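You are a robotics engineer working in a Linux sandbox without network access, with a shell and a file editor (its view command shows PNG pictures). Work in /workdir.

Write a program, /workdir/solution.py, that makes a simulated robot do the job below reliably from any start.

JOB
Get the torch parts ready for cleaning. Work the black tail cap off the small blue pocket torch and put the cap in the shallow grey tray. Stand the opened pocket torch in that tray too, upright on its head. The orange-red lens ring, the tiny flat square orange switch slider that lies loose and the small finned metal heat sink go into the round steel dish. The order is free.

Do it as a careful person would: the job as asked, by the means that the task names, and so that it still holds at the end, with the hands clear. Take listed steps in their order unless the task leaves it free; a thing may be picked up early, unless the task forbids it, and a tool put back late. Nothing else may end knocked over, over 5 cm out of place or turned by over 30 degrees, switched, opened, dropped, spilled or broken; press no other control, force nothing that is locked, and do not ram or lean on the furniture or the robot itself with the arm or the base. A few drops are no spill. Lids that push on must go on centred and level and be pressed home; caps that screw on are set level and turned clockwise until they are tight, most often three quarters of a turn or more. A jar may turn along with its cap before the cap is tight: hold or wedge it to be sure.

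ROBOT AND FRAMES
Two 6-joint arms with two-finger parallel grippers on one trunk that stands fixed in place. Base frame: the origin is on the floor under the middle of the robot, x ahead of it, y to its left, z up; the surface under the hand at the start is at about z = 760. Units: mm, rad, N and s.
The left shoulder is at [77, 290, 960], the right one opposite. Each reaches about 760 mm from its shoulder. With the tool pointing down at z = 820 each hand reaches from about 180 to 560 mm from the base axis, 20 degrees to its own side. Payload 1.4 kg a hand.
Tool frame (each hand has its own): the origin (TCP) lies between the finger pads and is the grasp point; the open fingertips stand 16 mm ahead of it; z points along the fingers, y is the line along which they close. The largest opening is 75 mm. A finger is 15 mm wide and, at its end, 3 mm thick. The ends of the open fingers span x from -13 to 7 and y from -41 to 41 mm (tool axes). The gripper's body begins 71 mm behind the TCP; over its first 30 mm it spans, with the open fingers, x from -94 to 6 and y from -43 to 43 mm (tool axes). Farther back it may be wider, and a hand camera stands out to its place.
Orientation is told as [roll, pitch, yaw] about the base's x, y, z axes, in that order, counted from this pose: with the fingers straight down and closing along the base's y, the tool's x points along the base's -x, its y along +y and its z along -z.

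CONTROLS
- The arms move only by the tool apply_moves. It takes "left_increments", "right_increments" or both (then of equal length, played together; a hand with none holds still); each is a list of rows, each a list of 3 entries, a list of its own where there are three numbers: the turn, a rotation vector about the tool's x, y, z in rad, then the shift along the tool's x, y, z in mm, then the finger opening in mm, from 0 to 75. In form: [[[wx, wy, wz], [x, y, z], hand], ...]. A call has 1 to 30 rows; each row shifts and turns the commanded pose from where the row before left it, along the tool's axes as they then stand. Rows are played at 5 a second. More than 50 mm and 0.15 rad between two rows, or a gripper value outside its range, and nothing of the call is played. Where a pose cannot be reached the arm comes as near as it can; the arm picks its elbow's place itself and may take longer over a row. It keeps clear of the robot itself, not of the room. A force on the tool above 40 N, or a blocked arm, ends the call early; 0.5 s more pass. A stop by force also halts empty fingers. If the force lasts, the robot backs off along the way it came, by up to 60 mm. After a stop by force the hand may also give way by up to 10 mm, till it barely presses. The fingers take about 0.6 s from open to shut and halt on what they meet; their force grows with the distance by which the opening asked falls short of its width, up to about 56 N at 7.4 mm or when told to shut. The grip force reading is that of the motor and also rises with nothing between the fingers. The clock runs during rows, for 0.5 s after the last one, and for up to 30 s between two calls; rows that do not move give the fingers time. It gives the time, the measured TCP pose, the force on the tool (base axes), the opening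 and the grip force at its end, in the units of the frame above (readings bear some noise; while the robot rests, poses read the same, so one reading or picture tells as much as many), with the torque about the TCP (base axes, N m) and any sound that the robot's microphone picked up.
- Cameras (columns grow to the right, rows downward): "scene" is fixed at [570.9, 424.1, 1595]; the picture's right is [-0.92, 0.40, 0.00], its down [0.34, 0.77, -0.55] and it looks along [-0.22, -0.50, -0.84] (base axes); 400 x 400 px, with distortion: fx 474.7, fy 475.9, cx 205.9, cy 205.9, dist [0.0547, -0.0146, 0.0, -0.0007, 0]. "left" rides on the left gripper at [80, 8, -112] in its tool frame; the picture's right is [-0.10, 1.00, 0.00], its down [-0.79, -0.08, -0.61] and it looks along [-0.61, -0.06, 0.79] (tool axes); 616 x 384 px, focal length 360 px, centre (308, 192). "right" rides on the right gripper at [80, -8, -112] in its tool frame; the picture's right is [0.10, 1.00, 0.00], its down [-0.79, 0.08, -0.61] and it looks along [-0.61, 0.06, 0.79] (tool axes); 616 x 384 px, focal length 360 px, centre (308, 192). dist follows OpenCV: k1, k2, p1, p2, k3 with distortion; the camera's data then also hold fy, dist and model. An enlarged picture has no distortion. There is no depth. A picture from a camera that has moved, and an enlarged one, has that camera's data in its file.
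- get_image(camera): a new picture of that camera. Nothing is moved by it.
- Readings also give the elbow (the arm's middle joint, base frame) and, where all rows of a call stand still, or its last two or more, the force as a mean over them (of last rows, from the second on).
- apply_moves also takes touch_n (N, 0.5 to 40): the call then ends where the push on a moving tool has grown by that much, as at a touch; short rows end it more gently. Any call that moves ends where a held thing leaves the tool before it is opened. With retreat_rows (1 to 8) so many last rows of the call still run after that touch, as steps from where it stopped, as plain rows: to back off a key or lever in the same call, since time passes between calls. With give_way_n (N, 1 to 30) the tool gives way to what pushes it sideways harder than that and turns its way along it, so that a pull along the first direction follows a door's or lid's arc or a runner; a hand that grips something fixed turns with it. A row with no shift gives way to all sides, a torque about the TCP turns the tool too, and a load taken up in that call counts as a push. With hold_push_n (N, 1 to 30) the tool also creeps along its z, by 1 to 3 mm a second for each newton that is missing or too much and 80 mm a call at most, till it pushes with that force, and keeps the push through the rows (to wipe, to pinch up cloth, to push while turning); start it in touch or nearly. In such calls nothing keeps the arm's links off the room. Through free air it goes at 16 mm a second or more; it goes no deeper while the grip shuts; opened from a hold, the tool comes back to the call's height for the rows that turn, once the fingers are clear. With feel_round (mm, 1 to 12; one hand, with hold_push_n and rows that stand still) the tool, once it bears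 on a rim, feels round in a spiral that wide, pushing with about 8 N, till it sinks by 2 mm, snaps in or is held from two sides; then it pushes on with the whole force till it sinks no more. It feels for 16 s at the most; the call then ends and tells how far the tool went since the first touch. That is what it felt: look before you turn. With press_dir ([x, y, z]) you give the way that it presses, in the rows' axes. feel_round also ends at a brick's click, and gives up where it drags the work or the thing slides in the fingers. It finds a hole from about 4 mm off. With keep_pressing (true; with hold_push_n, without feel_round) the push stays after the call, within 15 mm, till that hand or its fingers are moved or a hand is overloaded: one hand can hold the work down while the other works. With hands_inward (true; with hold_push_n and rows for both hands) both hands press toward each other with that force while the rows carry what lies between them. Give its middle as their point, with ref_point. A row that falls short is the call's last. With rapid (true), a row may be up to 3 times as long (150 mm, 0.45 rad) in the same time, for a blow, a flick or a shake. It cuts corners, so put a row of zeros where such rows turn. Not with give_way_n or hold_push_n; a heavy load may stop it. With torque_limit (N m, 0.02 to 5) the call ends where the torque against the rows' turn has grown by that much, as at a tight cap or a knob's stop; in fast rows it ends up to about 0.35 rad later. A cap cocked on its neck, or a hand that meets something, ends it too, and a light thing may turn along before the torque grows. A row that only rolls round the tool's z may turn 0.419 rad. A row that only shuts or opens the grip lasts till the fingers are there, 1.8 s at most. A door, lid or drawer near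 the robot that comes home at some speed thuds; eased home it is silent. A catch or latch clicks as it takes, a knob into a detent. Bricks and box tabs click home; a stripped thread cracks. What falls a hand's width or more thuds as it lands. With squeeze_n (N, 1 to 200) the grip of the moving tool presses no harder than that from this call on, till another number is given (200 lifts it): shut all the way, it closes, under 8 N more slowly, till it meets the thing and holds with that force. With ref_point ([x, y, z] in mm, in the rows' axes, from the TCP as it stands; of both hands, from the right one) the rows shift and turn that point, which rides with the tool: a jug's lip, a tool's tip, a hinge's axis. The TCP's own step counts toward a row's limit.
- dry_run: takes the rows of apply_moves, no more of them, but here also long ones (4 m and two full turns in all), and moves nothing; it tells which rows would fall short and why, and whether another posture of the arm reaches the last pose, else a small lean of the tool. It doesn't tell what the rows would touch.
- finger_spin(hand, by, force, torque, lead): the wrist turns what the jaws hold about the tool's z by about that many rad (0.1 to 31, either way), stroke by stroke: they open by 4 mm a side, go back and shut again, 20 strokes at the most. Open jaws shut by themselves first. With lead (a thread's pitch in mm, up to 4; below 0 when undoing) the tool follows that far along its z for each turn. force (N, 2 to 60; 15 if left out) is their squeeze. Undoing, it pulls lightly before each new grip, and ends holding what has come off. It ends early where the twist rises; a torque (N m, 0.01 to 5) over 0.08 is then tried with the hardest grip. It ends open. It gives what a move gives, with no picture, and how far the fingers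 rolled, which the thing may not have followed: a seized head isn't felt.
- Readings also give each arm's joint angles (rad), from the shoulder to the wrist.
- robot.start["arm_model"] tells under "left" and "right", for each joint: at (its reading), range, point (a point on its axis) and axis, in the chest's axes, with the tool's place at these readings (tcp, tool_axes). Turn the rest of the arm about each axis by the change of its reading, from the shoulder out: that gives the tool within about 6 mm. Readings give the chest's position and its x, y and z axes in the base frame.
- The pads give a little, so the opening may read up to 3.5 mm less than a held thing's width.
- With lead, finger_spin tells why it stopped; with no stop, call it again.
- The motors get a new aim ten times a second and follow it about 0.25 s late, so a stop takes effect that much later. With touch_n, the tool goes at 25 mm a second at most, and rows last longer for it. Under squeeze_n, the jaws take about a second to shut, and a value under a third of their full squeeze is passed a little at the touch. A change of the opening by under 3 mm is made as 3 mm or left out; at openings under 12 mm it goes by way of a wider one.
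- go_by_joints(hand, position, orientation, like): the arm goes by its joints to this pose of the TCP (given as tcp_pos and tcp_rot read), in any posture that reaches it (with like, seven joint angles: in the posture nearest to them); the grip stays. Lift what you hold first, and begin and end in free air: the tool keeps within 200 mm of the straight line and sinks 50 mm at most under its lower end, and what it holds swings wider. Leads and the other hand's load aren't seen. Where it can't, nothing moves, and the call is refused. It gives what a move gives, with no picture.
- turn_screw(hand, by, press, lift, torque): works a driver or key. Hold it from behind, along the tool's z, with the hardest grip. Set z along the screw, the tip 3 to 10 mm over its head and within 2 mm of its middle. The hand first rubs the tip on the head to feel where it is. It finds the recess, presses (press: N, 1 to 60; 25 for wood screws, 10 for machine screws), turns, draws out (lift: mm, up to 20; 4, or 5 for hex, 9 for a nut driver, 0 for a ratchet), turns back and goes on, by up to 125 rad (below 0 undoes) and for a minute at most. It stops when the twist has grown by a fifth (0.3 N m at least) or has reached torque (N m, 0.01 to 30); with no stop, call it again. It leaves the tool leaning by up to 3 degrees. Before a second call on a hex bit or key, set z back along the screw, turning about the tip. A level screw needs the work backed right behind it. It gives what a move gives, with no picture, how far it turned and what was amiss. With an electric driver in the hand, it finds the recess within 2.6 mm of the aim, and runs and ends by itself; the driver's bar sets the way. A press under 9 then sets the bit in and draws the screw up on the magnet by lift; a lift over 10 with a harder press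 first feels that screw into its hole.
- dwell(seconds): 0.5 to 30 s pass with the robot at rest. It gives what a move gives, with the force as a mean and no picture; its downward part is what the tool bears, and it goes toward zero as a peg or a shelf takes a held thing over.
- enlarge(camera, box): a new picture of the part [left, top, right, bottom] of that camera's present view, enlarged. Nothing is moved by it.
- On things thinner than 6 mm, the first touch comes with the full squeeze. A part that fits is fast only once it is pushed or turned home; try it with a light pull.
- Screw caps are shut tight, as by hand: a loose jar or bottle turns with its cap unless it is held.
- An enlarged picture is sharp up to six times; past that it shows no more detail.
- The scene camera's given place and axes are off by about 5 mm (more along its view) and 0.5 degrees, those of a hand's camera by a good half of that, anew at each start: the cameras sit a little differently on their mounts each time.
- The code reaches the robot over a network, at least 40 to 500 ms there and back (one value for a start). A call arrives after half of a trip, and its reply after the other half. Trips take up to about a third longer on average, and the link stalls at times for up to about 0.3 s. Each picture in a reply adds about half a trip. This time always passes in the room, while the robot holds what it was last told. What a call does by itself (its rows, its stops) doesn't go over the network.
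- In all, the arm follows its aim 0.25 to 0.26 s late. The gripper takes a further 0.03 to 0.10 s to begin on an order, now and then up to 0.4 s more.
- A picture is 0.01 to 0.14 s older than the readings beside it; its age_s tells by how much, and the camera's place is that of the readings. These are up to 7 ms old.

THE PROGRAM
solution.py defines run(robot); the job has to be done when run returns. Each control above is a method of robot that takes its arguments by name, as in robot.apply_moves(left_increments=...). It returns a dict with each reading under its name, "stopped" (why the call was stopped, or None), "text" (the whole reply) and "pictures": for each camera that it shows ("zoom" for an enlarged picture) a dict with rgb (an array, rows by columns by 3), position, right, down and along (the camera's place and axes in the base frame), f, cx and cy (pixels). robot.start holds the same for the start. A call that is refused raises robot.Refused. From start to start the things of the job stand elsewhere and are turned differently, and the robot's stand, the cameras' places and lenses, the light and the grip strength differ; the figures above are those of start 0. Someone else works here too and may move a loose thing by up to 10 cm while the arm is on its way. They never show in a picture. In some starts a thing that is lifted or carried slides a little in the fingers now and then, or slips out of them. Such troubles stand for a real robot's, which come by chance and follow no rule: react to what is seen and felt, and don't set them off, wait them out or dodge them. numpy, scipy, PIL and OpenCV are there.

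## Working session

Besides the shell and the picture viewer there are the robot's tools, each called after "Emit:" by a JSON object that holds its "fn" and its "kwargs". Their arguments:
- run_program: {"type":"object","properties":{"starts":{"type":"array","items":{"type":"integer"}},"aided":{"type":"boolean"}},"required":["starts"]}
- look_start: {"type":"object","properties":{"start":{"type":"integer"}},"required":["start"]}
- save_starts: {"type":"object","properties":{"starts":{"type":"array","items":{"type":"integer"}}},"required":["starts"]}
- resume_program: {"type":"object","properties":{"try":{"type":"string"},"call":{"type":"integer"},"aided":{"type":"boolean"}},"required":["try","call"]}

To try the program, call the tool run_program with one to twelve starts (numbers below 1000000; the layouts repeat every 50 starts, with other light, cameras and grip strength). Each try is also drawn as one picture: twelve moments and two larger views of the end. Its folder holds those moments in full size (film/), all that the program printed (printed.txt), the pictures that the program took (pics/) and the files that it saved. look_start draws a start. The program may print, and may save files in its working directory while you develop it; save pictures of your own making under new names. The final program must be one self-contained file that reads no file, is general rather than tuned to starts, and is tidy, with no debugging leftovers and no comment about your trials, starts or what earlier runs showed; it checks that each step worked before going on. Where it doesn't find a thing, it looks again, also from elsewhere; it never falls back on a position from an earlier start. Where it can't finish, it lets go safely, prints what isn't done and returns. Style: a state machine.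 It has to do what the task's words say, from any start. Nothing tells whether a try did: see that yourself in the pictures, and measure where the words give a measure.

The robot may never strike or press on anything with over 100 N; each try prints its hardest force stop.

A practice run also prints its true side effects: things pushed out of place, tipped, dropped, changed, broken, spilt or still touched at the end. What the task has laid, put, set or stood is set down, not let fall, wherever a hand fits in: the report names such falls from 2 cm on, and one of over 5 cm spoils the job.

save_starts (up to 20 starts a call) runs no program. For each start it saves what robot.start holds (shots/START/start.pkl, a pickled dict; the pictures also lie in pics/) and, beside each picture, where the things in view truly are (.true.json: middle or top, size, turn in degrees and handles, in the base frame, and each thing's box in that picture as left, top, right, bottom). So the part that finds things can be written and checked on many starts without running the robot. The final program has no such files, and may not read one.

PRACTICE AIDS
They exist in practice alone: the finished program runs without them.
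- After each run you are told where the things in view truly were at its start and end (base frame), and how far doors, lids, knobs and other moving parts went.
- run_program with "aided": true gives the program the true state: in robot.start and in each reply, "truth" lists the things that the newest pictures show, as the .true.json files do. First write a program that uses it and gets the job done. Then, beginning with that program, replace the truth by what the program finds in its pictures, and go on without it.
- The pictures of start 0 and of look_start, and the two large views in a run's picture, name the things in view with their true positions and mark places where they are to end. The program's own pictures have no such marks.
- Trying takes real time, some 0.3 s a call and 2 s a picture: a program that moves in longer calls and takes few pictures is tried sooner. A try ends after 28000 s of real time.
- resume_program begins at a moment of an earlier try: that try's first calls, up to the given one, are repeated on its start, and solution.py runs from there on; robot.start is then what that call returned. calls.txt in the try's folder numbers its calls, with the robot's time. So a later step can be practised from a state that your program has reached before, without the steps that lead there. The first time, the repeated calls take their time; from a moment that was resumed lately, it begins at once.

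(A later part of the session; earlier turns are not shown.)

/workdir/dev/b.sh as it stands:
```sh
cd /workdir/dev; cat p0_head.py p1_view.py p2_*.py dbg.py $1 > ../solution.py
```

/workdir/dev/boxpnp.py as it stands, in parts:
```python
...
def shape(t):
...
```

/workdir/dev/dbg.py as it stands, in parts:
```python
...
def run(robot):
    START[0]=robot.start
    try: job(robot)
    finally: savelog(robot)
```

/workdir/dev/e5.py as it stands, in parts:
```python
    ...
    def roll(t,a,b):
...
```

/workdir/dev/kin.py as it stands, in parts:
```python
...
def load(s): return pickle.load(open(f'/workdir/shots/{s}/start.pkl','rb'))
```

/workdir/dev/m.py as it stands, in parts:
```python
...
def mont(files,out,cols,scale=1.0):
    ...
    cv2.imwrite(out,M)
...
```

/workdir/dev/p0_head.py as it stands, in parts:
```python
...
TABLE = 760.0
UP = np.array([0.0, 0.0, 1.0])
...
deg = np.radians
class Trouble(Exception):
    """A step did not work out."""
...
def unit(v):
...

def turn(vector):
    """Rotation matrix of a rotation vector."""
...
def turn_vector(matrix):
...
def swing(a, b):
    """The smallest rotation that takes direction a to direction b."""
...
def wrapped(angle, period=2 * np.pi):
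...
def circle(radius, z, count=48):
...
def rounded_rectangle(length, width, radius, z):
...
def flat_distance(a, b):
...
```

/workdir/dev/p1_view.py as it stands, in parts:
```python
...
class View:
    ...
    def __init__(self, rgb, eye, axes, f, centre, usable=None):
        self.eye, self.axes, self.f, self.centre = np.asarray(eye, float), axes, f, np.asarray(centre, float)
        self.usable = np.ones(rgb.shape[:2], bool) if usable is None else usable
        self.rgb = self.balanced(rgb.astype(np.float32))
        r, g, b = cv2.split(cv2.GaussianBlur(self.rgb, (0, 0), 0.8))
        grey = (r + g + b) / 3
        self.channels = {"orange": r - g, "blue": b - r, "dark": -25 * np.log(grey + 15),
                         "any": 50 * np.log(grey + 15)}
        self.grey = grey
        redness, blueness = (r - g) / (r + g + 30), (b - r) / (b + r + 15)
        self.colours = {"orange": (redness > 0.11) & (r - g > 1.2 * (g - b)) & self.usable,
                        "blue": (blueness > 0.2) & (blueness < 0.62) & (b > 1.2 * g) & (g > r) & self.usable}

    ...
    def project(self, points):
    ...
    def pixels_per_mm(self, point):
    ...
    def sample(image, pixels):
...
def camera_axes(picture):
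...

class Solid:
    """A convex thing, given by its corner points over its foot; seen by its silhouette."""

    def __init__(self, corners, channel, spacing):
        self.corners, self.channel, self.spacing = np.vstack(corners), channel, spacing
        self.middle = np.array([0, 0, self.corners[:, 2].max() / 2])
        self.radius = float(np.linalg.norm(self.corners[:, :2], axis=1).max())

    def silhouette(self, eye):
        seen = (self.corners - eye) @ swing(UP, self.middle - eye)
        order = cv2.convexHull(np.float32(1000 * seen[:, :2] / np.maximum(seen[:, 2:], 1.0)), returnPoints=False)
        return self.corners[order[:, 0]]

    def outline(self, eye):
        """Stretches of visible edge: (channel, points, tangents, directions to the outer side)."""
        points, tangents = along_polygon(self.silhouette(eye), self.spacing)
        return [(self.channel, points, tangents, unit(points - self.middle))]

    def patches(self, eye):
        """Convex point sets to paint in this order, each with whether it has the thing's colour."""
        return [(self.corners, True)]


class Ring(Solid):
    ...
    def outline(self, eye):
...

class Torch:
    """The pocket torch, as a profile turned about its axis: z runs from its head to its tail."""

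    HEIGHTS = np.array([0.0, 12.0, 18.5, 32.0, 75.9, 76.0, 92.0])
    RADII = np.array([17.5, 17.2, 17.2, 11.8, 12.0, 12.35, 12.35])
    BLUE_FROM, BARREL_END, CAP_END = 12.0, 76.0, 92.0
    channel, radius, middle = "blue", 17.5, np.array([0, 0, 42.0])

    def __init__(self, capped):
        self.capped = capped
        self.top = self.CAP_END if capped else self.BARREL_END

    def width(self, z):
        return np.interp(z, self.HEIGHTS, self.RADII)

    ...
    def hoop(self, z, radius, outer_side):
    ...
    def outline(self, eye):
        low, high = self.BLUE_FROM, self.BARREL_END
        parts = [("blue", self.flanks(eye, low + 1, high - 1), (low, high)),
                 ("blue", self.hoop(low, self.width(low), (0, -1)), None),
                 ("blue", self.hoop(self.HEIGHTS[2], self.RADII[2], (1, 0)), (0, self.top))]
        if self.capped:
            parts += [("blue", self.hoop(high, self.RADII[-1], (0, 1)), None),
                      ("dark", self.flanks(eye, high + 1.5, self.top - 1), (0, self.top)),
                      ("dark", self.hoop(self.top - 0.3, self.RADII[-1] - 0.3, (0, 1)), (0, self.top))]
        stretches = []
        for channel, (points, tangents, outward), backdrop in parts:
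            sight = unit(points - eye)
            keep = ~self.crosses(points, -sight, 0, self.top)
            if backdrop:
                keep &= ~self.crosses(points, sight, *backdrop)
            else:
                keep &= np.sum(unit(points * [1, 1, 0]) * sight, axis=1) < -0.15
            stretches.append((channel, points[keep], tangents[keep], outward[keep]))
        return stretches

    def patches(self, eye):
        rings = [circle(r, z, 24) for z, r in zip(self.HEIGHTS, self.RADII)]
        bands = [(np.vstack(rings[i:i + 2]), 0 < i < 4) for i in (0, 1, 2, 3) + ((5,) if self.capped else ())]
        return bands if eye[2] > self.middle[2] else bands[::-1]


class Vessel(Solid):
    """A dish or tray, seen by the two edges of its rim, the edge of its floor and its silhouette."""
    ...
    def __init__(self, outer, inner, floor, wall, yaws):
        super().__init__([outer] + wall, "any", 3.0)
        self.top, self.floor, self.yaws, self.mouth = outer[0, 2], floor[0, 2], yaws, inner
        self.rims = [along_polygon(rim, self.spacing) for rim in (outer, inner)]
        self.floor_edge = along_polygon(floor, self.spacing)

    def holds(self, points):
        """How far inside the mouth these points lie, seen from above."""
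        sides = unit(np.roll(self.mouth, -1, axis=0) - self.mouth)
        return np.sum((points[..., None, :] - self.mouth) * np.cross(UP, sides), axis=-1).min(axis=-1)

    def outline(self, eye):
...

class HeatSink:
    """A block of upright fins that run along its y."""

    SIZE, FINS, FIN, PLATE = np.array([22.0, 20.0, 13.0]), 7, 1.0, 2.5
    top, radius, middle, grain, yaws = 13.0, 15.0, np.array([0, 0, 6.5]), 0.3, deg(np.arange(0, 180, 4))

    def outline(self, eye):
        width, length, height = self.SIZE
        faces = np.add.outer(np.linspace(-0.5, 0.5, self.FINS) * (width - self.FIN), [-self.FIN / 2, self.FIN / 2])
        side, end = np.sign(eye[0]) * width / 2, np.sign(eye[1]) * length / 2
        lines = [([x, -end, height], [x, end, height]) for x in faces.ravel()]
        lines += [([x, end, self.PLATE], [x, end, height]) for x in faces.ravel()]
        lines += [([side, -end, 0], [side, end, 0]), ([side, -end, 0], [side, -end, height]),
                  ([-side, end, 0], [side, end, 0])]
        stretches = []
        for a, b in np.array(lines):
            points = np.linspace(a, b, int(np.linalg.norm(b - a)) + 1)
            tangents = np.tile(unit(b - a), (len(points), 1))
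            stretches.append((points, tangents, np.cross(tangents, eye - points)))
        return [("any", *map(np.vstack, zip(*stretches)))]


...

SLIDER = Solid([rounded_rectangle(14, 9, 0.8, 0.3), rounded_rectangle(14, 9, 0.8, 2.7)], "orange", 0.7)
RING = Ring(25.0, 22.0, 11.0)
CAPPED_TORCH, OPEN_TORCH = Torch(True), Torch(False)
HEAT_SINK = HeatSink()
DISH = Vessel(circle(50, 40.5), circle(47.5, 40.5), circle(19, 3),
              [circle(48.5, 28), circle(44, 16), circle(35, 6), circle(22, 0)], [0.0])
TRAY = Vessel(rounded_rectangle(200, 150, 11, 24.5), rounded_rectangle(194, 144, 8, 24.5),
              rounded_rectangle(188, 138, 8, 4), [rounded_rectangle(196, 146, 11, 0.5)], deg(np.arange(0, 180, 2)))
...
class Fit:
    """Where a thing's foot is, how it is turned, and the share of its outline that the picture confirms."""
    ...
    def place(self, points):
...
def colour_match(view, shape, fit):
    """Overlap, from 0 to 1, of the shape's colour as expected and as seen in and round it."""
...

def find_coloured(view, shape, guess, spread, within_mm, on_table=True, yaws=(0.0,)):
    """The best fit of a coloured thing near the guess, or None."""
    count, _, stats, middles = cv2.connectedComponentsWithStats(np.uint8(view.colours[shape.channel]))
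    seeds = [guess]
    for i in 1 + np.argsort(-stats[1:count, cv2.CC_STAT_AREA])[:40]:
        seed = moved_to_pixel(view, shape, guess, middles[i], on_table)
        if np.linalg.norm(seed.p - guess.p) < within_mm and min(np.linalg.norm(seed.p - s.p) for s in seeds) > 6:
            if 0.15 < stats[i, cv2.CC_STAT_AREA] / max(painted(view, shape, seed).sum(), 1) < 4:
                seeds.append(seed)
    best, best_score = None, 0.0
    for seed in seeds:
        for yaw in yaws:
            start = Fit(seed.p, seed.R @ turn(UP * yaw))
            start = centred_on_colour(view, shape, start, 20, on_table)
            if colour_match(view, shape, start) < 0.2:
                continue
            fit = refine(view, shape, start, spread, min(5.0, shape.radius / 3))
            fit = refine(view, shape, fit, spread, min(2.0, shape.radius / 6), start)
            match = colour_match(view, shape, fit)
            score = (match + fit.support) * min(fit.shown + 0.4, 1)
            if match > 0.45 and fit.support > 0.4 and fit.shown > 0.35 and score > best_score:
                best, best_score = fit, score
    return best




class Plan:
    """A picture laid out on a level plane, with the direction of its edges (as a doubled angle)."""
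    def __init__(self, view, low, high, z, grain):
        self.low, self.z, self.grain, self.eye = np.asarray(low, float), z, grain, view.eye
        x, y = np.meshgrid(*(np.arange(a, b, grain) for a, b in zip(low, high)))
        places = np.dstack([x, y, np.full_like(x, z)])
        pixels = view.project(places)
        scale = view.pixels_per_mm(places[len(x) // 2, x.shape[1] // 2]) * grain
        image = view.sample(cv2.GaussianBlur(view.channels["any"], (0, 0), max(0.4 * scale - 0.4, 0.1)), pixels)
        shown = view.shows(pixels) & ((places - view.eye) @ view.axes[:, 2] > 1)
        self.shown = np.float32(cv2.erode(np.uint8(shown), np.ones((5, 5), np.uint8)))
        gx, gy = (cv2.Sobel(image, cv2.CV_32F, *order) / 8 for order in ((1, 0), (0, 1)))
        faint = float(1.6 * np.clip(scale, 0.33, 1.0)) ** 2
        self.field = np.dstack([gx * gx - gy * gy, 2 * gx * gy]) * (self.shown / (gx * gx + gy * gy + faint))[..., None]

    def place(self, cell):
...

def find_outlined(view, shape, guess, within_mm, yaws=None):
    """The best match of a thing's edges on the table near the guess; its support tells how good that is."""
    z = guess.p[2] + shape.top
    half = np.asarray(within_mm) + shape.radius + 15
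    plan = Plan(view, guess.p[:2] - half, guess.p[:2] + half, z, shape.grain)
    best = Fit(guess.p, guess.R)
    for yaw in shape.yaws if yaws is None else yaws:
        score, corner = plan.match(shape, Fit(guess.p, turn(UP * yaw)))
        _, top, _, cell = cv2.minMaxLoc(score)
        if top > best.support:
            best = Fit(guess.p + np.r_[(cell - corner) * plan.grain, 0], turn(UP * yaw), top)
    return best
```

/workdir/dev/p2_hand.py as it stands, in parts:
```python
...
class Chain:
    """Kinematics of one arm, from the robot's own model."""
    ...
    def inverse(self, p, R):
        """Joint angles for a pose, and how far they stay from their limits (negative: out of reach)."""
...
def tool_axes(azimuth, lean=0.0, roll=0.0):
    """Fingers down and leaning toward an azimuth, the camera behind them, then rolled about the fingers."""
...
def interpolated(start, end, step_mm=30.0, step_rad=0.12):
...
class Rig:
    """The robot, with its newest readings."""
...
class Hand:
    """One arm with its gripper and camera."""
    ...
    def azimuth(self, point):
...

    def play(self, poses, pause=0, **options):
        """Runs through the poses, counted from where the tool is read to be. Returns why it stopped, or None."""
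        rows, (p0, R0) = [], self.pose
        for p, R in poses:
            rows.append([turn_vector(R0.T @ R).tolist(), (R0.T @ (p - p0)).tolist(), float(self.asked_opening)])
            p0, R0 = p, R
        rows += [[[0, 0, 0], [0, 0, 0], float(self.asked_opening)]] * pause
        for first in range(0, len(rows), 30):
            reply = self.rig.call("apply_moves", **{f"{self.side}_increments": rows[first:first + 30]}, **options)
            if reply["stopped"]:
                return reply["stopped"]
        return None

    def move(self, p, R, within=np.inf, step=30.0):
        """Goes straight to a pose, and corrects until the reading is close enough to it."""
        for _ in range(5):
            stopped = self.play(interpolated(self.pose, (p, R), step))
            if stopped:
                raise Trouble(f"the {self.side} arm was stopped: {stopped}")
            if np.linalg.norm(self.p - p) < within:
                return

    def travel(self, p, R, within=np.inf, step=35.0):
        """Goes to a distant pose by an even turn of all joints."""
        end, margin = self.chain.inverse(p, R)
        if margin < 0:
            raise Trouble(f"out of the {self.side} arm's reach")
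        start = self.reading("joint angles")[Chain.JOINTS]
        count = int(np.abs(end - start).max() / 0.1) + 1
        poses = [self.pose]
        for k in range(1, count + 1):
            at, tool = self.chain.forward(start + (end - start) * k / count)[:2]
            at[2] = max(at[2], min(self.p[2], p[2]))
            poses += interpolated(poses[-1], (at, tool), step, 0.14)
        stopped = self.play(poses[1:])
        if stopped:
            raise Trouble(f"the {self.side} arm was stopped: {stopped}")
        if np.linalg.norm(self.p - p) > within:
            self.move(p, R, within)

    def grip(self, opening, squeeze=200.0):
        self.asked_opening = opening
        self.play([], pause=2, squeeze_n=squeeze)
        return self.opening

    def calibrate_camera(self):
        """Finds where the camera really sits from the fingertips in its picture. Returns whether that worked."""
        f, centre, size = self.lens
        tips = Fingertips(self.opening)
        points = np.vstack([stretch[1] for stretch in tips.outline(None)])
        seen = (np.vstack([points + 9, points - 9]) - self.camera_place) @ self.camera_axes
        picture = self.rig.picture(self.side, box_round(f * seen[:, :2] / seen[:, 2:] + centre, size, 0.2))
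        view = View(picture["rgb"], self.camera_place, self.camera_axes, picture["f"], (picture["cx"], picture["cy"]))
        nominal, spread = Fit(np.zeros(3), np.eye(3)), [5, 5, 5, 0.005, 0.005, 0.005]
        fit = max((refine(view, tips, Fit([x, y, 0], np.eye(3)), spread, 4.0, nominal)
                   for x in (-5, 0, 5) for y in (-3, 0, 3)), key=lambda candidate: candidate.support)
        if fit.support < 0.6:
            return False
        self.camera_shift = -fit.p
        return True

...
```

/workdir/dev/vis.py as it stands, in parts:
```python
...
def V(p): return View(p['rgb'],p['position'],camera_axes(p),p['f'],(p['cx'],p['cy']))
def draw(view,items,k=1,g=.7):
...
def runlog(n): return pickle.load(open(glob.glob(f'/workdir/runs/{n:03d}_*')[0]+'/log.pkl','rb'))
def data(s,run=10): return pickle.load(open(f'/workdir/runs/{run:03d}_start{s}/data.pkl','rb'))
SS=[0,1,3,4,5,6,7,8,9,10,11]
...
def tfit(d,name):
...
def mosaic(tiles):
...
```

```bash
cd /workdir/dev; python3 - <<'EOF'
s=open('p1_view.py').read()
a=s.index('DISH = Vessel');b=s.index('TRAY = Vessel')
s=s[:a]+'''DISH = Vessel(circle(49.3, 40.5), circle(47.3, 40.5), circle(20, 5.5),
              [circle(47.3, 28), circle(43.7, 16), circle(32.3, 6), circle(20, 0)], [0.0])
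'''+s[b:]
open('p1_view.py','w').write(s)
EOF
cat > t.py <<'EOF'
from vis import *
import time
def mosaic2(d):
    b=d['base'];T=[]
    for t in d['tiles']:
        k=b['f']/t['f'];x0,y0=int(round(b['cx']-t['cx']*k)),int(round(b['cy']-t['cy']*k));n=int(400*k)
        g=b['rgb'][max(y0,0):y0+n,max(x0,0):x0+n].mean((0,1))/t['rgb'].mean((0,1))
        t=dict(t);t['rgb']=np.uint8(np.clip(t['rgb']*g,0,255));T.append(t)
    return mosaic(T)
C=Fit([510,-50,TABLE],np.eye(3));ims=[]
for s in SS:
    d=data(s);v=mosaic2(d);o=[s];items=[]
    for name,sh,yaws in (('pocket torch',CAPPED_TORCH,(0,)),('lens ring',RING,(0,)),('switch cap',SLIDER,deg([0,60,120]))):
        g=tfit(d,name);t0=time.time()
        f=find_coloured(v,sh,C,[20,20,.1,.001,.001,.5],520,True,yaws);items.append((sh,f))
        o+=[name[-4:],None] if f is None else [name[-4:],(f.p-g.p)[:2],round(np.degrees(wrapped(f.yaw-g.yaw,np.pi))),round(f.support,2),round(colour_match(v,sh,f),2),round(time.time()-t0,1)]
    P=Plan(v,[270,-520],[740,450],767,1.)
    e=np.linalg.norm(P.field,axis=2)
    x,y=np.meshgrid(*(np.arange(a,b,1.) for a,b in zip([270,-520],[740,450])))
    im=v.sample(v.channels['any'],v.project(np.dstack([x,y,x*0+767])))
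    e=np.hypot(cv2.Sobel(im,5,1,0),cv2.Sobel(im,5,0,1))/8;e=np.minimum(e/5,1)*P.shown
    box=lambda n:cv2.blur(e,(n,n))*n*n
    sc=box(19)/361-(box(71)-box(45))/(71*71-45*45)
    pk=np.argwhere((sc==ndimage.maximum_filter(sc,41))&(sc>.15));pk=sorted(pk,key=lambda c:-sc[tuple(c)])
    g=tfit(d,'used heat sink')
    o+=['hs',[(int(flat_distance(P.place(c[::-1]),g.p)),round(float(sc[tuple(c)]),2)) for c in pk[:4]]]
    print(*o)
    ims.append(draw(v,items))
mont([ims[2],ims[7]],'a.png',2,.6)
EOF
python3 t.py
```

```text
0 orch [-3.   1.2] 1 0.87 0.65 0.2 ring [-0.9  0.1] -26 0.79 0.78 0.1  cap [-2.   0.2] -2 0.96 0.86 0.3 hs [(6, 0.84), (542, 0.72), (183, 0.69), (608, 0.69)]
1 orch [ -6.1 -10.2] -89 0.71 0.78 0.2 ring [ -6.5 -12.2] -38 0.85 0.78 0.0  cap [ -6.6 -12.5] 6 0.94 0.84 0.4 hs [(15, 0.76), (162, 0.64), (212, 0.58), (225, 0.56)]
3 orch [ 4.1 -2.4] 39 0.73 0.81 0.2 ring [ 5.1 -2.5] -60 0.97 0.8 0.0  cap [ 5.7 -2.4] 9 0.86 0.79 0.4 hs [(653, 0.85), (715, 0.78), (456, 0.62), (291, 0.61)]
4 orch [0.3 2.6] -11 0.95 0.84 0.1 ring [-0.9  2.1] -17 0.86 0.79 0.1  cap [0.2 3.2] 5 0.94 0.85 0.4 hs [(7, 0.74), (528, 0.63), (138, 0.59), (457, 0.59)]
5 orch [ 0.4 15.1] -24 0.85 0.6 0.2 ring [ 0.2 15.7] -50 0.9 0.75 0.1  cap [ 1.5 15.1] 1 0.96 0.85 0.6 hs [(16, 0.77), (126, 0.58), (158, 0.57), (137, 0.52)]
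6 orch [6.  4.8] 81 0.89 0.81 0.2 ring [5.2 4.4] -89 0.96 0.78 0.0  cap [4.5 4.5] -1 0.94 0.81 0.4 hs [(5, 0.84), (813, 0.69), (494, 0.64), (301, 0.59)]
7 orch [-13.8   0. ] -1 0.9 0.81 0.1 ring [-18.8  -1.7] -1 0.85 0.77 0.0  cap [-20.2  -0. ] -2 0.96 0.87 0.4 hs [(19, 0.7), (660, 0.63), (600, 0.63), (735, 0.62)]
8 orch [-5.9 -4. ] -45 0.71 0.72 0.2 ring [-7.7 -4.1] 52 0.9 0.78 0.0  cap [-7.9 -4.6] -3 0.85 0.79 0.5 hs [(15, 0.62), (306, 0.57), (360, 0.57), (316, 0.56)]
9 orch [ 8.1 -4.4] 6 0.93 0.75 0.1 ring [ 6.4 -4.3] -5 0.98 0.82 0.0  cap [ 7.9 -0.2] 2 0.96 0.85 0.1 hs [(8, 0.89), (411, 0.65), (354, 0.64), (683, 0.62)]
10 orch [-2.8  8.3] -29 0.89 0.87 0.1 ring [-5.7 10.8] 10 0.86 0.79 0.1  cap [-4.2 12.8] 4 0.97 0.8 0.4 hs [(28, 0.69), (342, 0.67), (320, 0.66), (673, 0.59)]
11 orch [1.9 3. ] 88 0.78 0.68 0.1 ring [1.6 4.2] -79 0.88 0.78 0.1  cap [2.  3.9] -1 0.93 0.83 0.3 hs [(9, 0.63), (645, 0.61), (653, 0.53), (418, 0.52)]
```

```bash
cd /workdir/dev; python3 - <<'EOF'
s=open('t.py').read()
a=s.index("    for name,sh,yaws");b=s.index("    P=Plan(")
s=s[:a]+s[b:]
s=s.replace("    o+=['hs',[(int(flat_distance(P.place(c[::-1]),g.p)),round(float(sc[tuple(c)]),2)) for c in pk[:4]]]",
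"""    t0=time.time();r=[(round(find_outlined(v,HEAT_SINK,Fit(P.place(c[::-1])-7*UP,np.eye(3)),8,deg(np.arange(0,180,10))).support,2),i,int(flat_distance(P.place(c[::-1]),g.p)),P.place(c[::-1])[:2].tolist()) for i,c in enumerate(pk[:25])]
    o+=[sorted(r)[::-1][:4],len(pk),round(time.time()-t0,1)]""")
open('t.py','w').write(s)
EOF
python3 t.py
```

```text
0 [(0.72, 0, 6, [464.0, 99.0]), (0.51, 20, 584, [688.0, -442.0]), (0.51, 7, 271, [739.0, 140.0]), (0.5, 5, 431, [624.0, -303.0])] 56 2.9
1 [(0.7, 0, 15, [594.0, 111.0]), (0.49, 2, 212, [453.0, -28.0]), (0.45, 3, 225, [739.0, -52.0]), (0.44, 11, 184, [604.0, -59.0])] 49 2.9
3 [(0.56, 4, 12, [401.0, 218.0]), (0.48, 24, 317, [705.0, 182.0]), (0.47, 6, 217, [390.0, 7.0]), (0.45, 18, 193, [575.0, 168.0])] 53 2.9
4 [(0.54, 0, 7, [488.0, 103.0]), (0.5, 7, 133, [612.0, 129.0]), (0.47, 13, 344, [517.0, -241.0]), (0.41, 20, 165, [567.0, -39.0])] 44 2.9
5 [(0.48, 0, 16, [627.0, 280.0]), (0.46, 22, 183, [719.0, 420.0]), (0.4, 21, 317, [421.0, 19.0]), (0.4, 18, 566, [371.0, -243.0])] 54 2.8
6 [(0.62, 0, 5, [505.0, 365.0]), (0.5, 12, 864, [613.0, -497.0]), (0.47, 14, 730, [539.0, -370.0]), (0.47, 3, 301, [402.0, 76.0])] 55 2.8
7 [(0.51, 11, 537, [479.0, -174.0]), (0.43, 17, 485, [408.0, -130.0]), (0.42, 16, 174, [533.0, 266.0]), (0.41, 18, 386, [338.0, -29.0])] 43 2.9
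8 [(0.47, 4, 349, [738.0, 121.0]), (0.44, 6, 178, [460.0, 92.0]), (0.42, 14, 225, [465.0, 45.0]), (0.42, 11, 218, [635.0, 227.0])] 50 2.9
9 [(0.59, 0, 8, [432.0, 277.0]), (0.55, 4, 798, [739.0, -459.0]), (0.52, 24, 661, [401.0, -386.0]), (0.52, 21, 633, [406.0, -358.0])] 50 2.9
10 [(0.42, 1, 342, [710.0, 119.0]), (0.41, 8, 265, [409.0, 21.0]), (0.41, 2, 320, [701.0, 150.0]), (0.37, 10, 233, [530.0, 85.0])] 42 3.0
11 [(0.45, 6, 224, [699.0, 172.0]), (0.43, 2, 653, [486.0, -349.0]), (0.38, 4, 137, [459.0, 179.0]), (0.37, 21, 635, [577.0, -329.0])] 40 2.6
```

```bash
cd /workdir/dev; python3 - <<'EOF'
s=open('p1_view.py').read()
# open tail of the torch
s=s.replace('''                      ("dark", self.hoop(self.top - 0.3, self.RADII[-1] - 0.3, (0, 1)), (0, self.top))]
''','''                      ("dark", self.hoop(self.top - 0.3, self.RADII[-1] - 0.3, (0, 1)), (0, self.top))]
        else:
            parts += [("blue", self.hoop(high, self.width(high - 1), (0, 1)), (0, self.top))]
''')
s=s.replace('''            stretches.append((channel, points[keep], tangents[keep], outward[keep]))
        return stretches

    def patches''','''            stretches.append((channel, points[keep], tangents[keep], outward[keep]))
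        if not self.capped and eye[2] > high + 0.3 * np.hypot(*eye[:2]):
            stretches.append(("dark", *self.hoop(high, self.BORE, (1, 0))))
        return stretches

    def patches''')
s=s.replace("BLUE_FROM, BARREL_END, CAP_END = 12.0, 76.0, 92.0","BLUE_FROM, BARREL_END, CAP_END, BORE = 12.0, 76.0, 92.0, 7.8")
s=s.replace('''        return bands if eye[2] > self.middle[2] else bands[::-1]''','''        if not self.capped:
            bands.append((circle(self.BORE, self.top, 24), False))
        return bands if eye[2] > self.middle[2] else bands[::-1]''')
open('p1_view.py','w').write(s)
EOF
cat > t.py <<'EOF'
from vis import *
L=runlog(9)
pics=[(i,list(l[2]['pictures'].values())[0]) for i,l in enumerate(L) if l[0] in('enlarge','get_image')]
p=[q for i,q in pics if i==42][0]
R=camera_axes(p)
v=V(p);g=Fit([456.2,-43.2,855.8],swing(UP,[-19.1,-32.4,43.2]))
ims=[]
for bore in (7,7.5,8,8.5):
    Torch.BORE=bore
    f=find_coloured(v,OPEN_TORCH,g,[10,10,10,.2,.2,.2],40,False);print(bore,f.p,np.degrees(f.axis),f.support,colour_match(v,OPEN_TORCH,f))
    ims.append(draw(v,[(OPEN_TORCH,f)],2)[60:420,480:780])
mont(ims,'a.png',4)
EOF
python3 t.py
```

```text
7 [455.5 -45.3 853.2] [-16.4 -35.   42.3] 0.5212121212121212 0.6974959612277868
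7.5 [455.3 -45.8 853.8] [-16.6 -34.8  42.4] 0.608433734939759 0.675592448788325
8 [456.3 -43.8 851.8] [-17.2 -34.2  42.6] 0.7455621301775148 0.6741511500547646
8.5 [457.7 -39.8 848.5] [-17.9 -33.5  42.9] 0.6976744186046512 0.6774649879756685
```

View /workdir/dev/a.png

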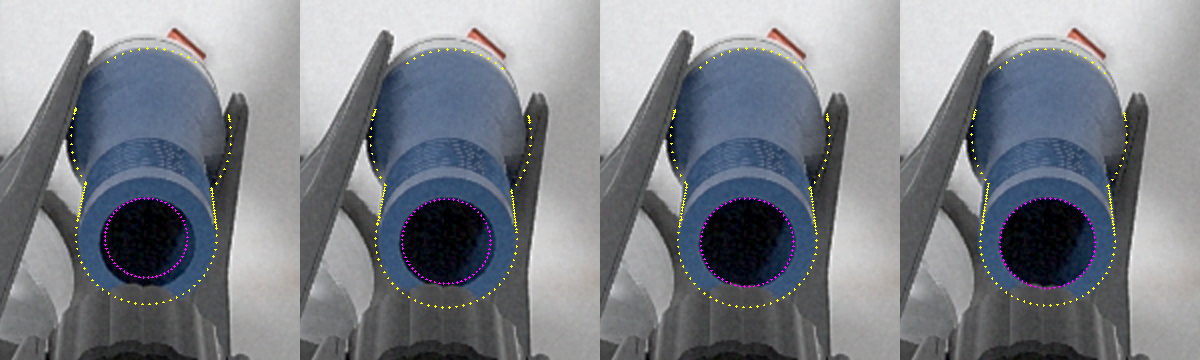

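```bash
cd /workdir/dev; sed -i 's/12.0, 76.0, 92.0, 7.8/12.0, 76.0, 92.0, 8.25/' p1_view.py; cat > e7.py <<'EOF'
def job(robot):
    VERB[0]=0
    rig=Rig(robot);L=Hand(rig,'left');L.asked_opening=35
    def show(tag,p0,r=None):
        print(tag,L.p-p0,'rot',np.degrees(turn_vector(L.R@R.T)),'F',rig.readings['left_force'],rig.readings['clock'],r or '',[l for l in rig.readings['text'].split('\n') if not l.startswith(('left_','right_','chest','clock'))] or '')
    for xy,lean in (([400,250],10),([600,330],30)):
        R=tool_axes(L.azimuth(np.r_[xy,0]),deg(lean));p0=np.r_[xy,TABLE]-R@[5,0,16]
        L.travel(p0+UP*110,R);L.move(p0+UP*32,R,1.5);show('start',p0)
        for i in range(6):
            r=L.play(interpolated(L.pose,(np.r_[p0[:2],L.p[2]-10],R),5));show(' step',p0,r)
        L.play([],pause=2);show(' pause',p0)
        L.move(p0+UP*15,R,1.5)
        r=L.play(interpolated(L.pose,(p0-UP*25,R),4),touch_n=6);show(' touch6',p0,r)
        L.move(p0+UP*15,R,1.5)
        r=L.play([],pause=10,hold_push_n=3,press_dir=(R.T@-UP).tolist());show(' push3',p0,r)
        L.play([],pause=2);show(' pause',p0)
        L.move(p0+UP*110,R)
EOF
sh b.sh e7.py
```

```text
(no output)
```

Emit:
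{"fn": "run_program", "kwargs": {"starts": [3], "aided": true}}

```text
start 3: the program ran to its end; ended at 53 s after 45 calls; force stops 0; side effects: none; picture: runs/011_start3/film.png
truly, at the start (base frame, mm): pocket torch middle [573.0, -16.0, 798.0], turned -39.0 degrees; parts tray top [471.0, -279.0, 764.0], turned 6.0 degrees; lens ring middle [393.0, 28.0, 765.0], turned -116.0 degrees; steel dish middle [564.0, 214.0, 781.0], turned 59.0 degrees; switch cap middle [340.0, 83.0, 761.0], turned 104.0 degrees; used heat sink middle [390.0, 224.0, 766.0], turned -146.0 degrees; torch tail cap middle [573.0, -16.0, 844.0], turned -39.0 degrees; pocket torch switch middle [563.0, -28.0, 802.0], slid to -0.0 (shut 0.0, open 6.0); parts tray middle [471.0, -279.0, 772.0], turned 6.0 degrees
truly, at the end (base frame, mm): pocket torch middle [573.0, -16.0, 798.0], turned -39.0 degrees; parts tray top [471.0, -279.0, 764.0], turned 6.0 degrees; lens ring middle [393.0, 28.0, 765.0], turned -116.0 degrees; steel dish middle [564.0, 214.0, 781.0], turned 59.0 degrees; switch cap middle [340.0, 83.0, 761.0], turned 104.0 degrees; used heat sink middle [383.0, 220.0, 766.0], turned -140.0 degrees; cell tester middle [710.0, 455.0, 776.0], turned -90.0 degrees; treble knob middle [649.0, 152.0, 771.0], turned to 50.0 degrees (shut -135.0, open 135.0); cell tester sliding contact middle [690.0, 495.0, 790.0], slid to 0.0 (shut 0.0, open 12.0); bass knob middle [654.0, 133.0, 771.0], turned to -0.0 degrees (shut -135.0, open 135.0); amplifier middle [707.0, 145.0, 770.0], turned 102.0 degrees; volume knob middle [658.0, 114.0, 771.0], turned to 70.0 degrees (shut 0.0, open 270.0); amplifier power plug middle [763.0, 181.0, 770.0], turned 102.0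 degrees; cell tray middle [685.0, 625.0, 767.0], turned -90.0 degrees; phone middle [701.0, 36.0, 764.0], turned -78.0 degrees; white speaker wire middle [889.0, 187.0, 764.0]
truly, parts that move: pocket torch switch slides from 0 (shut) to 6 (open) mm: -0 at the start, -0 to -0 on the way, -0 at the end; treble knob turns from -135 (shut) to 135 (open) degrees: 50 at the start, 50 to 50 on the way, 50 at the end; bass knob turns from -135 (shut) to 135 (open) degrees: -0 at the start, -0 to -0 on the way, -0 at the end; volume knob turns from 0 (shut) to 270 (open) degrees: 70 at the start, 70 to 70 on the way, 70 at the end; cell tester sliding contact slides from 0 (shut) to 12 (open) mm: 0 at the start, 0 to 0 on the way, 0 at the end
 stopped in row 3 (left hand): the force on the tool changed by as much as was asked; the commanded pose now lies on the row's line, as far along as the tool got ["left joints allow a turn about the tool's z of: [2.094, -2.094]", "stopped in row 3 (left hand): the force on the tool changed by as much as was asked; the commanded pose now lies on the row's line, as far along as the tool got"]
 push3 [ 5.6 -0.9 -0.5] rot [-0.1 -1.1 -0. ] F [-1.8, 0.0, 5.6] 26.0  ["left joints allow a turn about the tool's z of: [2.094, -2.094]"]
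 pause [ 5.6 -0.9 -0.5] rot [-0.1 -1.1 -0. ] F [-0.7, -0.4, 5.1] 27.1  ["left joints allow a turn about the tool's z of: [2.094, -2.094]"]
start [ 1.   0.6 31.2] rot [ 0.1 -0.1  0.1] F [-1.6, -1.4, 3.2] 32.9  ["left joints allow a turn about the tool's z of: [2.094, -2.094]"]
 step [-0.7  0.  21.8] rot [0.1 0.  0.1] F [-0.6, -0.5, 1.4] 34.1  ["left joints allow a turn about the tool's z of: [2.094, -2.094]"]
 step [-0.2  0.3 11.7] rot [-0.1  0.3  0. ] F [-3.4, -1.3, 3.3] 35.3  ["left joints allow a turn about the tool's z of: [2.094, -2.094]"]
 step [1.5 0.  3. ] rot [-0.1 -0.  -0. ] F [1.4, 0.5, 1.0] 36.6  ["left joints allow a turn about the tool's z of: [2.094, -2.094]"]
 step [1.5 0.3 1.9] rot [-0.1 -0.4 -0. ] F [3.3, -0.7, 7.3] 37.8  ["left joints allow a turn about the tool's z of: [2.094, -2.094]"]
 step [1.4 0.1 1. ] rot [-0.1 -0.6 -0. ] F [-1.6, -0.8, 9.8] 39.1  ["left joints allow a turn about the tool's z of: [2.094, -2.094]"]
 step [ 1.4 -0.5  0.4] rot [ 0.1 -0.6 -0. ] F [-6.5, -0.7, 12.8] 40.4  ["left joints allow a turn about the tool's z of: [2.094, -2.094]"]
 pause [ 1.4 -0.4  0.3] rot [ 0.1 -0.5 -0. ] F [-7.5, -0.9, 12.1] 41.4  ["left joints allow a turn about the tool's z of: [2.094, -2.094]"]
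 touch6 [ 3.1 -0.3 13.5] rot [-0.  -1.1 -0. ] F [-1.8, -0.3, -0.1] 47.2 stopped in row 5 (left hand): the force on the tool changed by as much as was asked; the commanded pose now lies on the row's line, as far along as the tool got ["left joints allow a turn about the tool's z of: [2.094, -2.094]", "stopped in row 5 (left hand): the force on the tool changed by as much as was asked; the commanded pose now lies on the row's line, as far along as the tool got"]
 push3 [3.8 0.5 2. ] rot [-0.1 -0.7 -0. ] F [-0.6, -0.7, 6.0] 50.7  ["left joints allow a turn about the tool's z of: [2.094, -2.094]"]
 pause [3.8 0.5 2. ] rot [-0.1 -0.7 -0. ] F [-0.1, -1.4, 4.9] 51.8  ["left joints allow a turn about the tool's z of: [2.094, -2.094]"]
```

```bash
cd /workdir; sed 's/\["left joints.*//' runs/011_start3/printed.txt | cut -c1-130 | head -14; python3 - <<'EOF'
import pickle,numpy as np
L=pickle.load(open('/workdir/runs/011_start3/log.pkl','rb'))
for c,k,r in L[1:24]:
    print(len(k['left_increments']),r['left_tcp_pos'],r['left_force'],r['clock'],[x for x in k if 'incr' not in x])
print(L[5][2]['text'])
EOF
```

```text
start [ 0.4  0.1 32.4] rot [0.  0.1 0. ] F [-4.7, 0.3, 1.9] 6.0  
 step [ 2.6 -0.3 25.9] rot [-0.  -0.1  0. ] F [-0.4, 0.0, 2.2] 7.2  
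 step [ 0.8 -0.6 15.5] rot [-0.  -0.1  0.1] F [0.1, 1.0, 1.6] 8.5  
 step [ 0.2  0.1 11.9] rot [-0.  -0.2  0.1] F [1.0, -0.7, 8.5] 9.7  
 step [ 0.3 -0.1 11.4] rot [-0.  -0.2  0.1] F [-1.5, 0.3, 12.3] 10.9  
 step [ 0.4 -0.5 10.5] rot [-0.5 -0.  -0. ] F [-4.4, 1.0, 19.4] 12.2  
 step [ 0.6 -0.8  9.7] rot [-0.6  0.1 -0.2] F [-7.2, 1.9, 24.9] 13.4  
 pause [ 0.6 -1.   9.7] rot [-0.6  0.1 -0. ] F [-7.3, 2.8, 25.8] 14.5  
 touch6 [-1.4 -1.7 12.9] rot [-0.6  0.2 -0.1] F [1.7, 0.9, 0.8] 20.0 stopped in row 3 (left hand): the force on the tool changed b
 push3 [ 5.6 -0.9 -0.5] rot [-0.1 -1.1 -0. ] F [-1.8, 0.0, 5.6] 26.0  
 pause [ 5.6 -0.9 -0.5] rot [-0.1 -1.1 -0. ] F [-0.7, -0.4, 5.1] 27.1  
start [ 1.   0.6 31.2] rot [ 0.1 -0.1  0.1] F [-1.6, -1.4, 3.2] 32.9  
 step [-0.7  0.  21.8] rot [0.1 0.  0.1] F [-0.6, -0.5, 1.4] 34.1  
 step [-0.2  0.3 11.7] rot [-0.1  0.3  0. ] F [-3.4, -1.3, 3.3] 35.3  
8 [402.9, 247.9, 890.7] [-2.2, 0.1, 1.3] 2.2 []
3 [403.3, 250.5, 809.5] [0.3, -1.0, 3.2] 3.5 []
1 [400.9, 250.5, 806.7] [0.0, -0.9, 1.1] 4.3 []
1 [400.1, 250.8, 806.8] [-3.4, 0.2, 0.9] 5.1 []
1 [402.5, 249.8, 809.0] [-4.7, 0.3, 1.9] 6.0 []
3 [404.7, 249.4, 802.5] [-0.4, 0.0, 2.2] 7.2 []
3 [402.9, 249.1, 792.1] [0.1, 1.0, 1.6] 8.5 []
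3 [402.3, 249.8, 788.5] [1.0, -0.7, 8.5] 9.7 []
3 [402.4, 249.6, 788.0] [-1.5, 0.3, 12.3] 10.9 []
3 [402.5, 249.2, 787.1] [-4.4, 1.0, 19.4] 12.2 []
3 [402.7, 248.9, 786.3] [-7.2, 1.9, 24.9] 13.4 []
2 [402.7, 248.7, 786.3] [-7.3, 2.8, 25.8] 14.5 []
1 [402.8, 248.7, 786.7] [-3.9, 2.4, 21.7] 15.3 []
1 [402.9, 248.6, 786.9] [-0.4, 2.5, 19.5] 16.2 []
1 [402.9, 248.5, 787.3] [-0.6, 2.4, 16.2] 17.0 []
1 [402.9, 248.8, 787.8] [1.3, 1.6, 12.8] 17.9 []
1 [402.9, 248.7, 788.2] [3.1, 1.3, 11.2] 18.7 []
10 [400.7, 248.0, 789.5] [1.7, 0.9, 0.8] 20.0 ['touch_n']
1 [402.1, 249.6, 789.5] [-0.1, -0.5, -0.1] 20.9 []
1 [402.1, 249.3, 789.6] [0.5, -0.7, -1.2] 21.7 []
1 [401.5, 250.2, 789.9] [-1.1, -0.9, -2.1] 22.5 []
1 [401.3, 249.6, 790.8] [0.7, 0.8, -2.3] 23.4 []
10 [407.7, 248.8, 776.1] [-1.8, 0.0, 5.6] 26.0 ['hold_push_n', 'press_dir']
clock: 6.0
left_tcp_pos: [402.5, 249.8, 809.0]
left_tcp_rot: [0.0, -0.173, -0.146]
left_force: [-4.7, 0.3, 1.9]
left_torque: [0.07, -0.02, -0.07]
left_opening: 35.0
left_grasp_force: 0.0
left_joint angles: [0.145, 0.471, 0.0, 1.939, 0.559, 1.571, -0.002]
left_elbow: [198.0, 279.9, 1195.0]
right_tcp_pos: [258.3, -83.5, 992.8]
right_tcp_rot: [0.011, 0.002, 0.003]
right_force: [0.5, -0.1, -0.6]
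right_torque: [0.02, 0.0, 0.03]
right_opening: 75.0
right_grasp_force: 0.0
right_joint angles: [0.724, 0.199, 0.0, 1.555, 1.382, 1.562, 0.721]
right_elbow: [114.1, -252.1, 1219.1]
left joints allow a turn about the tool's z of: [2.094, -2.094]
chest position: [-0.1, 0.1, 960.0]
chest axes: [[1.0, 0.0, 0.0], [0.0, 1.0, 0.0], [0.0, 0.0, 1.0]]
```

```bash
cd /workdir/dev
python3 - <<'EOF'
s=open('p1_view.py').read()
s=s.replace('''    def __init__(self, corners, channel, spacing):
        self.corners, self.channel, self.spacing = np.vstack(corners), channel, spacing
        self.middle = np.array([0, 0, self.corners[:, 2].max() / 2])
        self.radius = float(np.linalg.norm(self.corners[:, :2], axis=1).max())
''','''    def __init__(self, corners, channel, spacing, yaws=(0.0,)):
        self.corners, self.channel, self.spacing, self.yaws = np.vstack(corners), channel, spacing, yaws
        self.top = self.corners[:, 2].max()
        self.radius = float(np.linalg.norm(self.corners[:, :2], axis=1).max())
''')
s=s.replace('''class Solid:
    """A convex''','''class Shape:
    """A thing's form over its foot. It has a radius, a top, the channel that shows it and an outline."""

    yaws = (0.0,)

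    @property
    def middle(self):
        return UP * self.top / 2

    def gaps(self, points):
        """How far the points stay clear of the thing."""
        return np.maximum(np.hypot(points[:, 0], points[:, 1]) - self.radius, points[:, 2] - self.top)


class Solid(Shape):
    """A convex''')
s=s.replace("class Torch:","class Torch(Shape):").replace('channel, radius, middle = "blue", 17.5, np.array([0, 0, 42.0])','channel, radius = "blue", 17.5')
s=s.replace("class HeatSink:","class HeatSink(Shape):").replace('top, radius, middle, grain, yaws = 13.0, 15.0, np.array([0, 0, 6.5]), 0.3, deg(np.arange(0, 180, 4))','channel, top, radius, grain, yaws = "any", 13.0, 15.0, 0.3, deg(np.arange(0, 180, 4))')
s=s.replace('''        super().__init__([outer] + wall, "any", 3.0)
        self.top, self.floor, self.yaws, self.mouth = outer[0, 2], floor[0, 2], yaws, inner
''','''        super().__init__([outer] + wall, "any", 3.0, yaws)
        self.floor, self.mouth = floor[0, 2], inner
''')
s=s.replace('''        sides = unit(np.roll(self.mouth, -1, axis=0) - self.mouth)
        return np.sum((points[..., None, :] - self.mouth) * np.cross(UP, sides), axis=-1).min(axis=-1)
''','''        inward = np.cross(UP, unit(np.roll(self.mouth, -1, axis=0) - self.mouth))
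        return (points @ inward.T - np.sum(self.mouth * inward, axis=1)).min(axis=-1)

    def gaps(self, points):
        return np.maximum(np.abs(self.holds(points) + 1.5) - 1.5, points[:, 2] - self.top)
''')
s=s.replace('''rounded_rectangle(14, 9, 0.8, 2.7)], "orange", 0.7)''','''rounded_rectangle(14, 9, 0.8, 2.7)], "orange", 0.7,
               deg([0, 45, 90, 135]))
CAP = Solid([circle(12.35, 0.3), circle(12.35, 15.7)], "dark", 1.0)''')
s=s.replace('''(b > 1.2 * g) & (g > r) & self.usable}''','''(b > 1.2 * g) & (g > r) & self.usable,
                        "dark": (grey < 52) & (blueness < 0.25) & self.usable}''')
s=s.replace("within_mm, on_table=True, yaws=(0.0,)):","within_mm, on_table=True):").replace("        for yaw in yaws:\n            start","        for yaw in shape.yaws:\n            start")
s=s.replace("def find_outlined(view, shape, guess, within_mm, yaws=None):","def find_outlined(view, shape, guess, within_mm):").replace("for yaw in shape.yaws if yaws is None else yaws:","for yaw in shape.yaws:")
s=s.replace('''        scale = view.pixels_per_mm(places''','''        scale = view.pixels_per_mm(places''')
s=s.replace('''        self.field = np.dstack(''','''        self.steepness = np.hypot(gx, gy) * self.shown
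        self.field = np.dstack(''')
s+='''

def locate(view, shape, guess, within_mm, height_doubt=6.0):
    """A thing that stands on a level surface near the guess, or None."""
    guess = Fit(guess.p, turn(UP * guess.yaw))
    if shape.channel != "any":
        spread = [30, 30, height_doubt, 0.008 * height_doubt, 0.008 * height_doubt, 0.5]
        return find_coloured(view, shape, guess, spread, np.linalg.norm(within_mm))
    fit = find_outlined(view, shape, guess, within_mm)
    if flat_distance(fit.p, guess.p) > 30:
        fit = find_outlined(view, shape, fit, 45)
    return fit if fit.support > 0.45 else None
'''
open('p1_view.py','w').write(s)

s=open('p2_hand.py').read()
s=s.replace('''    def calibrate_camera(self):''','''    def touch_down(self, distance):
        """Sinks until the tool rests on something, which is expected that far below. Returns whether it does."""
        lowest, rows = self.p[2] - distance - 18, int(np.clip(distance / 3.5, 0, 20)) + 5
        while self.p[2] > lowest:
            height = self.p[2]
            self.run([], pause=rows, hold_push_n=3, press_dir=(self.R.T @ -UP).tolist())
            if height - self.p[2] < 1.0 * rows:
                return True
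            rows = 3
        return False

    def calibrate_camera(self):''')
s=s.replace('''    def play(self, poses, pause=0, **options):
        """Runs through the poses, counted from where the tool is read to be. Returns why it stopped, or None."""''','''    def run(self, poses, pause=0, **options):
        """Runs through the poses, counted from where the tool is read to be."""''')
s=s.replace('''                return reply["stopped"]
        return None
''','''                raise Trouble(f"the {self.side} arm was stopped: {reply['stopped']}")
''')
s=s.replace('''            stopped = self.play(interpolated(self.pose, (p, R), step))
            if stopped:
                raise Trouble(f"the {self.side} arm was stopped: {stopped}")
''','''            self.run(interpolated(self.pose, (p, R), step))
''')
s=s.replace('''        stopped = self.play(poses[1:])
        if stopped:
            raise Trouble(f"the {self.side} arm was stopped: {stopped}")
''','''        self.run(poses[1:])
''')
s=s.replace("self.play([], pause=2, squeeze_n=squeeze)","self.run([], pause=2, squeeze_n=squeeze)")
open('p2_hand.py','w').write(s)
EOF
cat > t.py <<'EOF'
from vis import *
st=pickle.load(open('/workdir/shots/0/start.pkl','rb'))
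C={s:Chain(st['arm_model'][s],np.array(st['chest position'],float)) for s in('left','right')}
print(np.round(C['left'].limits,2).tolist())
def V_(az,al,H,lam):
    Rt=tool_axes(deg(az),deg(al));u=-Rt[:,2];Rl=turn(u*deg(30))@np.array([Rt[:,2],-Rt[:,1],Rt[:,0]]).T
    R=tool_axes(deg(az),deg(al+lam))
    return C['right'].inverse(H+u*82,R),C['right'].inverse(H+u*82-R[:,2]*60,R)[1]
H=np.array([460,-30,850.])
for lam in (10,20,30,40,50,60):
    (q,m),m2=V_(60,40,H,lam);print(lam,np.round(q,2).tolist(),round(m,2),round(m2,2))
Rt=tool_axes(deg(60),deg(40));u=-Rt[:,2];Rl=turn(u*deg(30))@np.array([Rt[:,2],-Rt[:,1],Rt[:,0]]).T
for d in ([0,0,0],[0,90,0],[0,120,0],[0,90,30],-Rl[:,2]*70,-Rl[:,2]*70+[0,0,40]):
    q,m=C['left'].inverse(H+u*9+d,Rl);print(d,np.round(q,2).tolist(),round(m,2))
print(Rl)
for r in (260,300,340):
    print(r,[round(C['right'].inverse(np.array([60+r,-300,z]),tool_axes(0,deg(l)))[1],2) for z in(780,835) for l in (10,30,45)],[round(C['right'].inverse(np.array([60+r,-300,780])-tool_axes(0,deg(l))[:,2]*110/np.cos(deg(l)),tool_axes(0,deg(l)))[1],2) for l in (10,20,30,45)])
EOF
python3 t.py
```

```text
[[-2.58, 3.02], [-1.54, 2.06], [0.03, 3.05], [-1.54, 1.54], [0.03, 3.11], [-2.06, 2.06]]
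10 [0.4, 0.21, 2.06, 0.11, 1.09, -0.45] 1.0 0.96
20 [0.36, 0.18, 2.23, -0.2, 0.99, -0.39] 0.82 0.76
30 [0.32, 0.2, 2.38, -0.56, 0.9, -0.29] 0.67 0.57
40 [0.29, 0.3, 2.5, -0.99, 0.83, -0.16] 0.55 0.41
50 [0.27, 0.48, 2.56, -1.46, 0.79, -0.0] 0.07 -0.03
60 [0.26, 0.71, 2.54, -1.92, 0.8, 0.17] -0.39 -0.64
[0, 0, 0] [0.55, 0.6, 1.8, -0.01, 0.86, -1.01] 0.83
[0, 90, 0] [0.35, 0.49, 1.95, 0.11, 0.74, -1.23] 0.7
[0, 120, 0] [0.27, 0.47, 1.97, 0.18, 0.7, -1.33] 0.66
[0, 90, 30] [0.35, 0.43, 1.91, 0.22, 0.74, -1.23] 0.7
[-7.1 57.7 39. ] [0.43, 0.42, 1.89, 0.17, 0.79, -1.13] 0.75
[-7.1 57.7 79. ] [0.43, 0.36, 1.8, 0.32, 0.79, -1.13] 0.75
[[ 0.3  0.9  0.1]
 [ 0.6 -0.1 -0.8]
 [-0.8  0.3 -0.6]]
260 [0.68, 0.33, 0.07, 0.77, 0.43, 0.17] [0.74, 0.61, 0.41, 0.19]
300 [0.86, 0.49, 0.23, 0.94, 0.57, 0.3] [0.74, 0.74, 0.51, 0.2]
340 [1.05, 0.65, 0.39, 0.89, 0.73, 0.45] [0.71, 0.88, 0.63, 0.26]
```

```bash
cd /workdir/dev; cat > t.py <<'EOF'
from vis import *
print([np.int32(pickle.load(open(f'/workdir/shots/{s}/start.pkl','rb'))['pictures']['scene']['position']).tolist() for s in range(30)])
EOF
python3 t.py; ls ../runs/010_start8/film; cat ../runs/010_start8/calls.txt | cut -c1-60 | tail -20; python3 m.py a.png 6 .55 ../runs/010_start8/film/*.png
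```

```text
[[570, 424, 1595], [1085, 63, 1512], [996, -414, 1458], [984, 359, 1421], [1039, -480, 1427], [734, -343, 1631], [956, 329, 1547], [1031, -279, 1482], [845, -535, 1386], [580, 635, 1505], [898, -638, 1353], [1028, -284, 1554], [449, -545, 1568], [569, 539, 1483], [1083, -115, 1488], [679, -698, 1381], [543, 421, 1620], [262, 670, 1434], [976, -539, 1371], [1070, 246, 1453], [666, 495, 1623], [756, -467, 1680], [1164, -268, 1874], [549, 439, 1587], [539, 465, 1614], [904, 270, 1561], [1075, 291, 1431], [752, 616, 1867], [767, -672, 1475], [750, -735, 1353]]
00_0s.png
01_5s.png
02_5s.png
03_12s.png
04_12s.png
05_17s.png
06_17s.png
07_24s.png
08_24s.png
09_29s.png
10_29s.png
11_35s.png
12 8.1 s apply_moves
13 8.4 s get_image
14 12.2 s apply_moves
15 14.8 s apply_moves
16 15.1 s get_image
17 17.1 s apply_moves
18 17.4 s enlarge
19 19.0 s apply_moves
20 21.4 s apply_moves
21 21.8 s get_image
22 23.6 s apply_moves
23 23.9 s enlarge
24 25.5 s apply_moves
25 27.4 s apply_moves
26 27.7 s get_image
27 29.5 s apply_moves
28 29.8 s enlarge
29 31.5 s apply_moves
30 34.0 s apply_moves
31 34.3 s get_image
```

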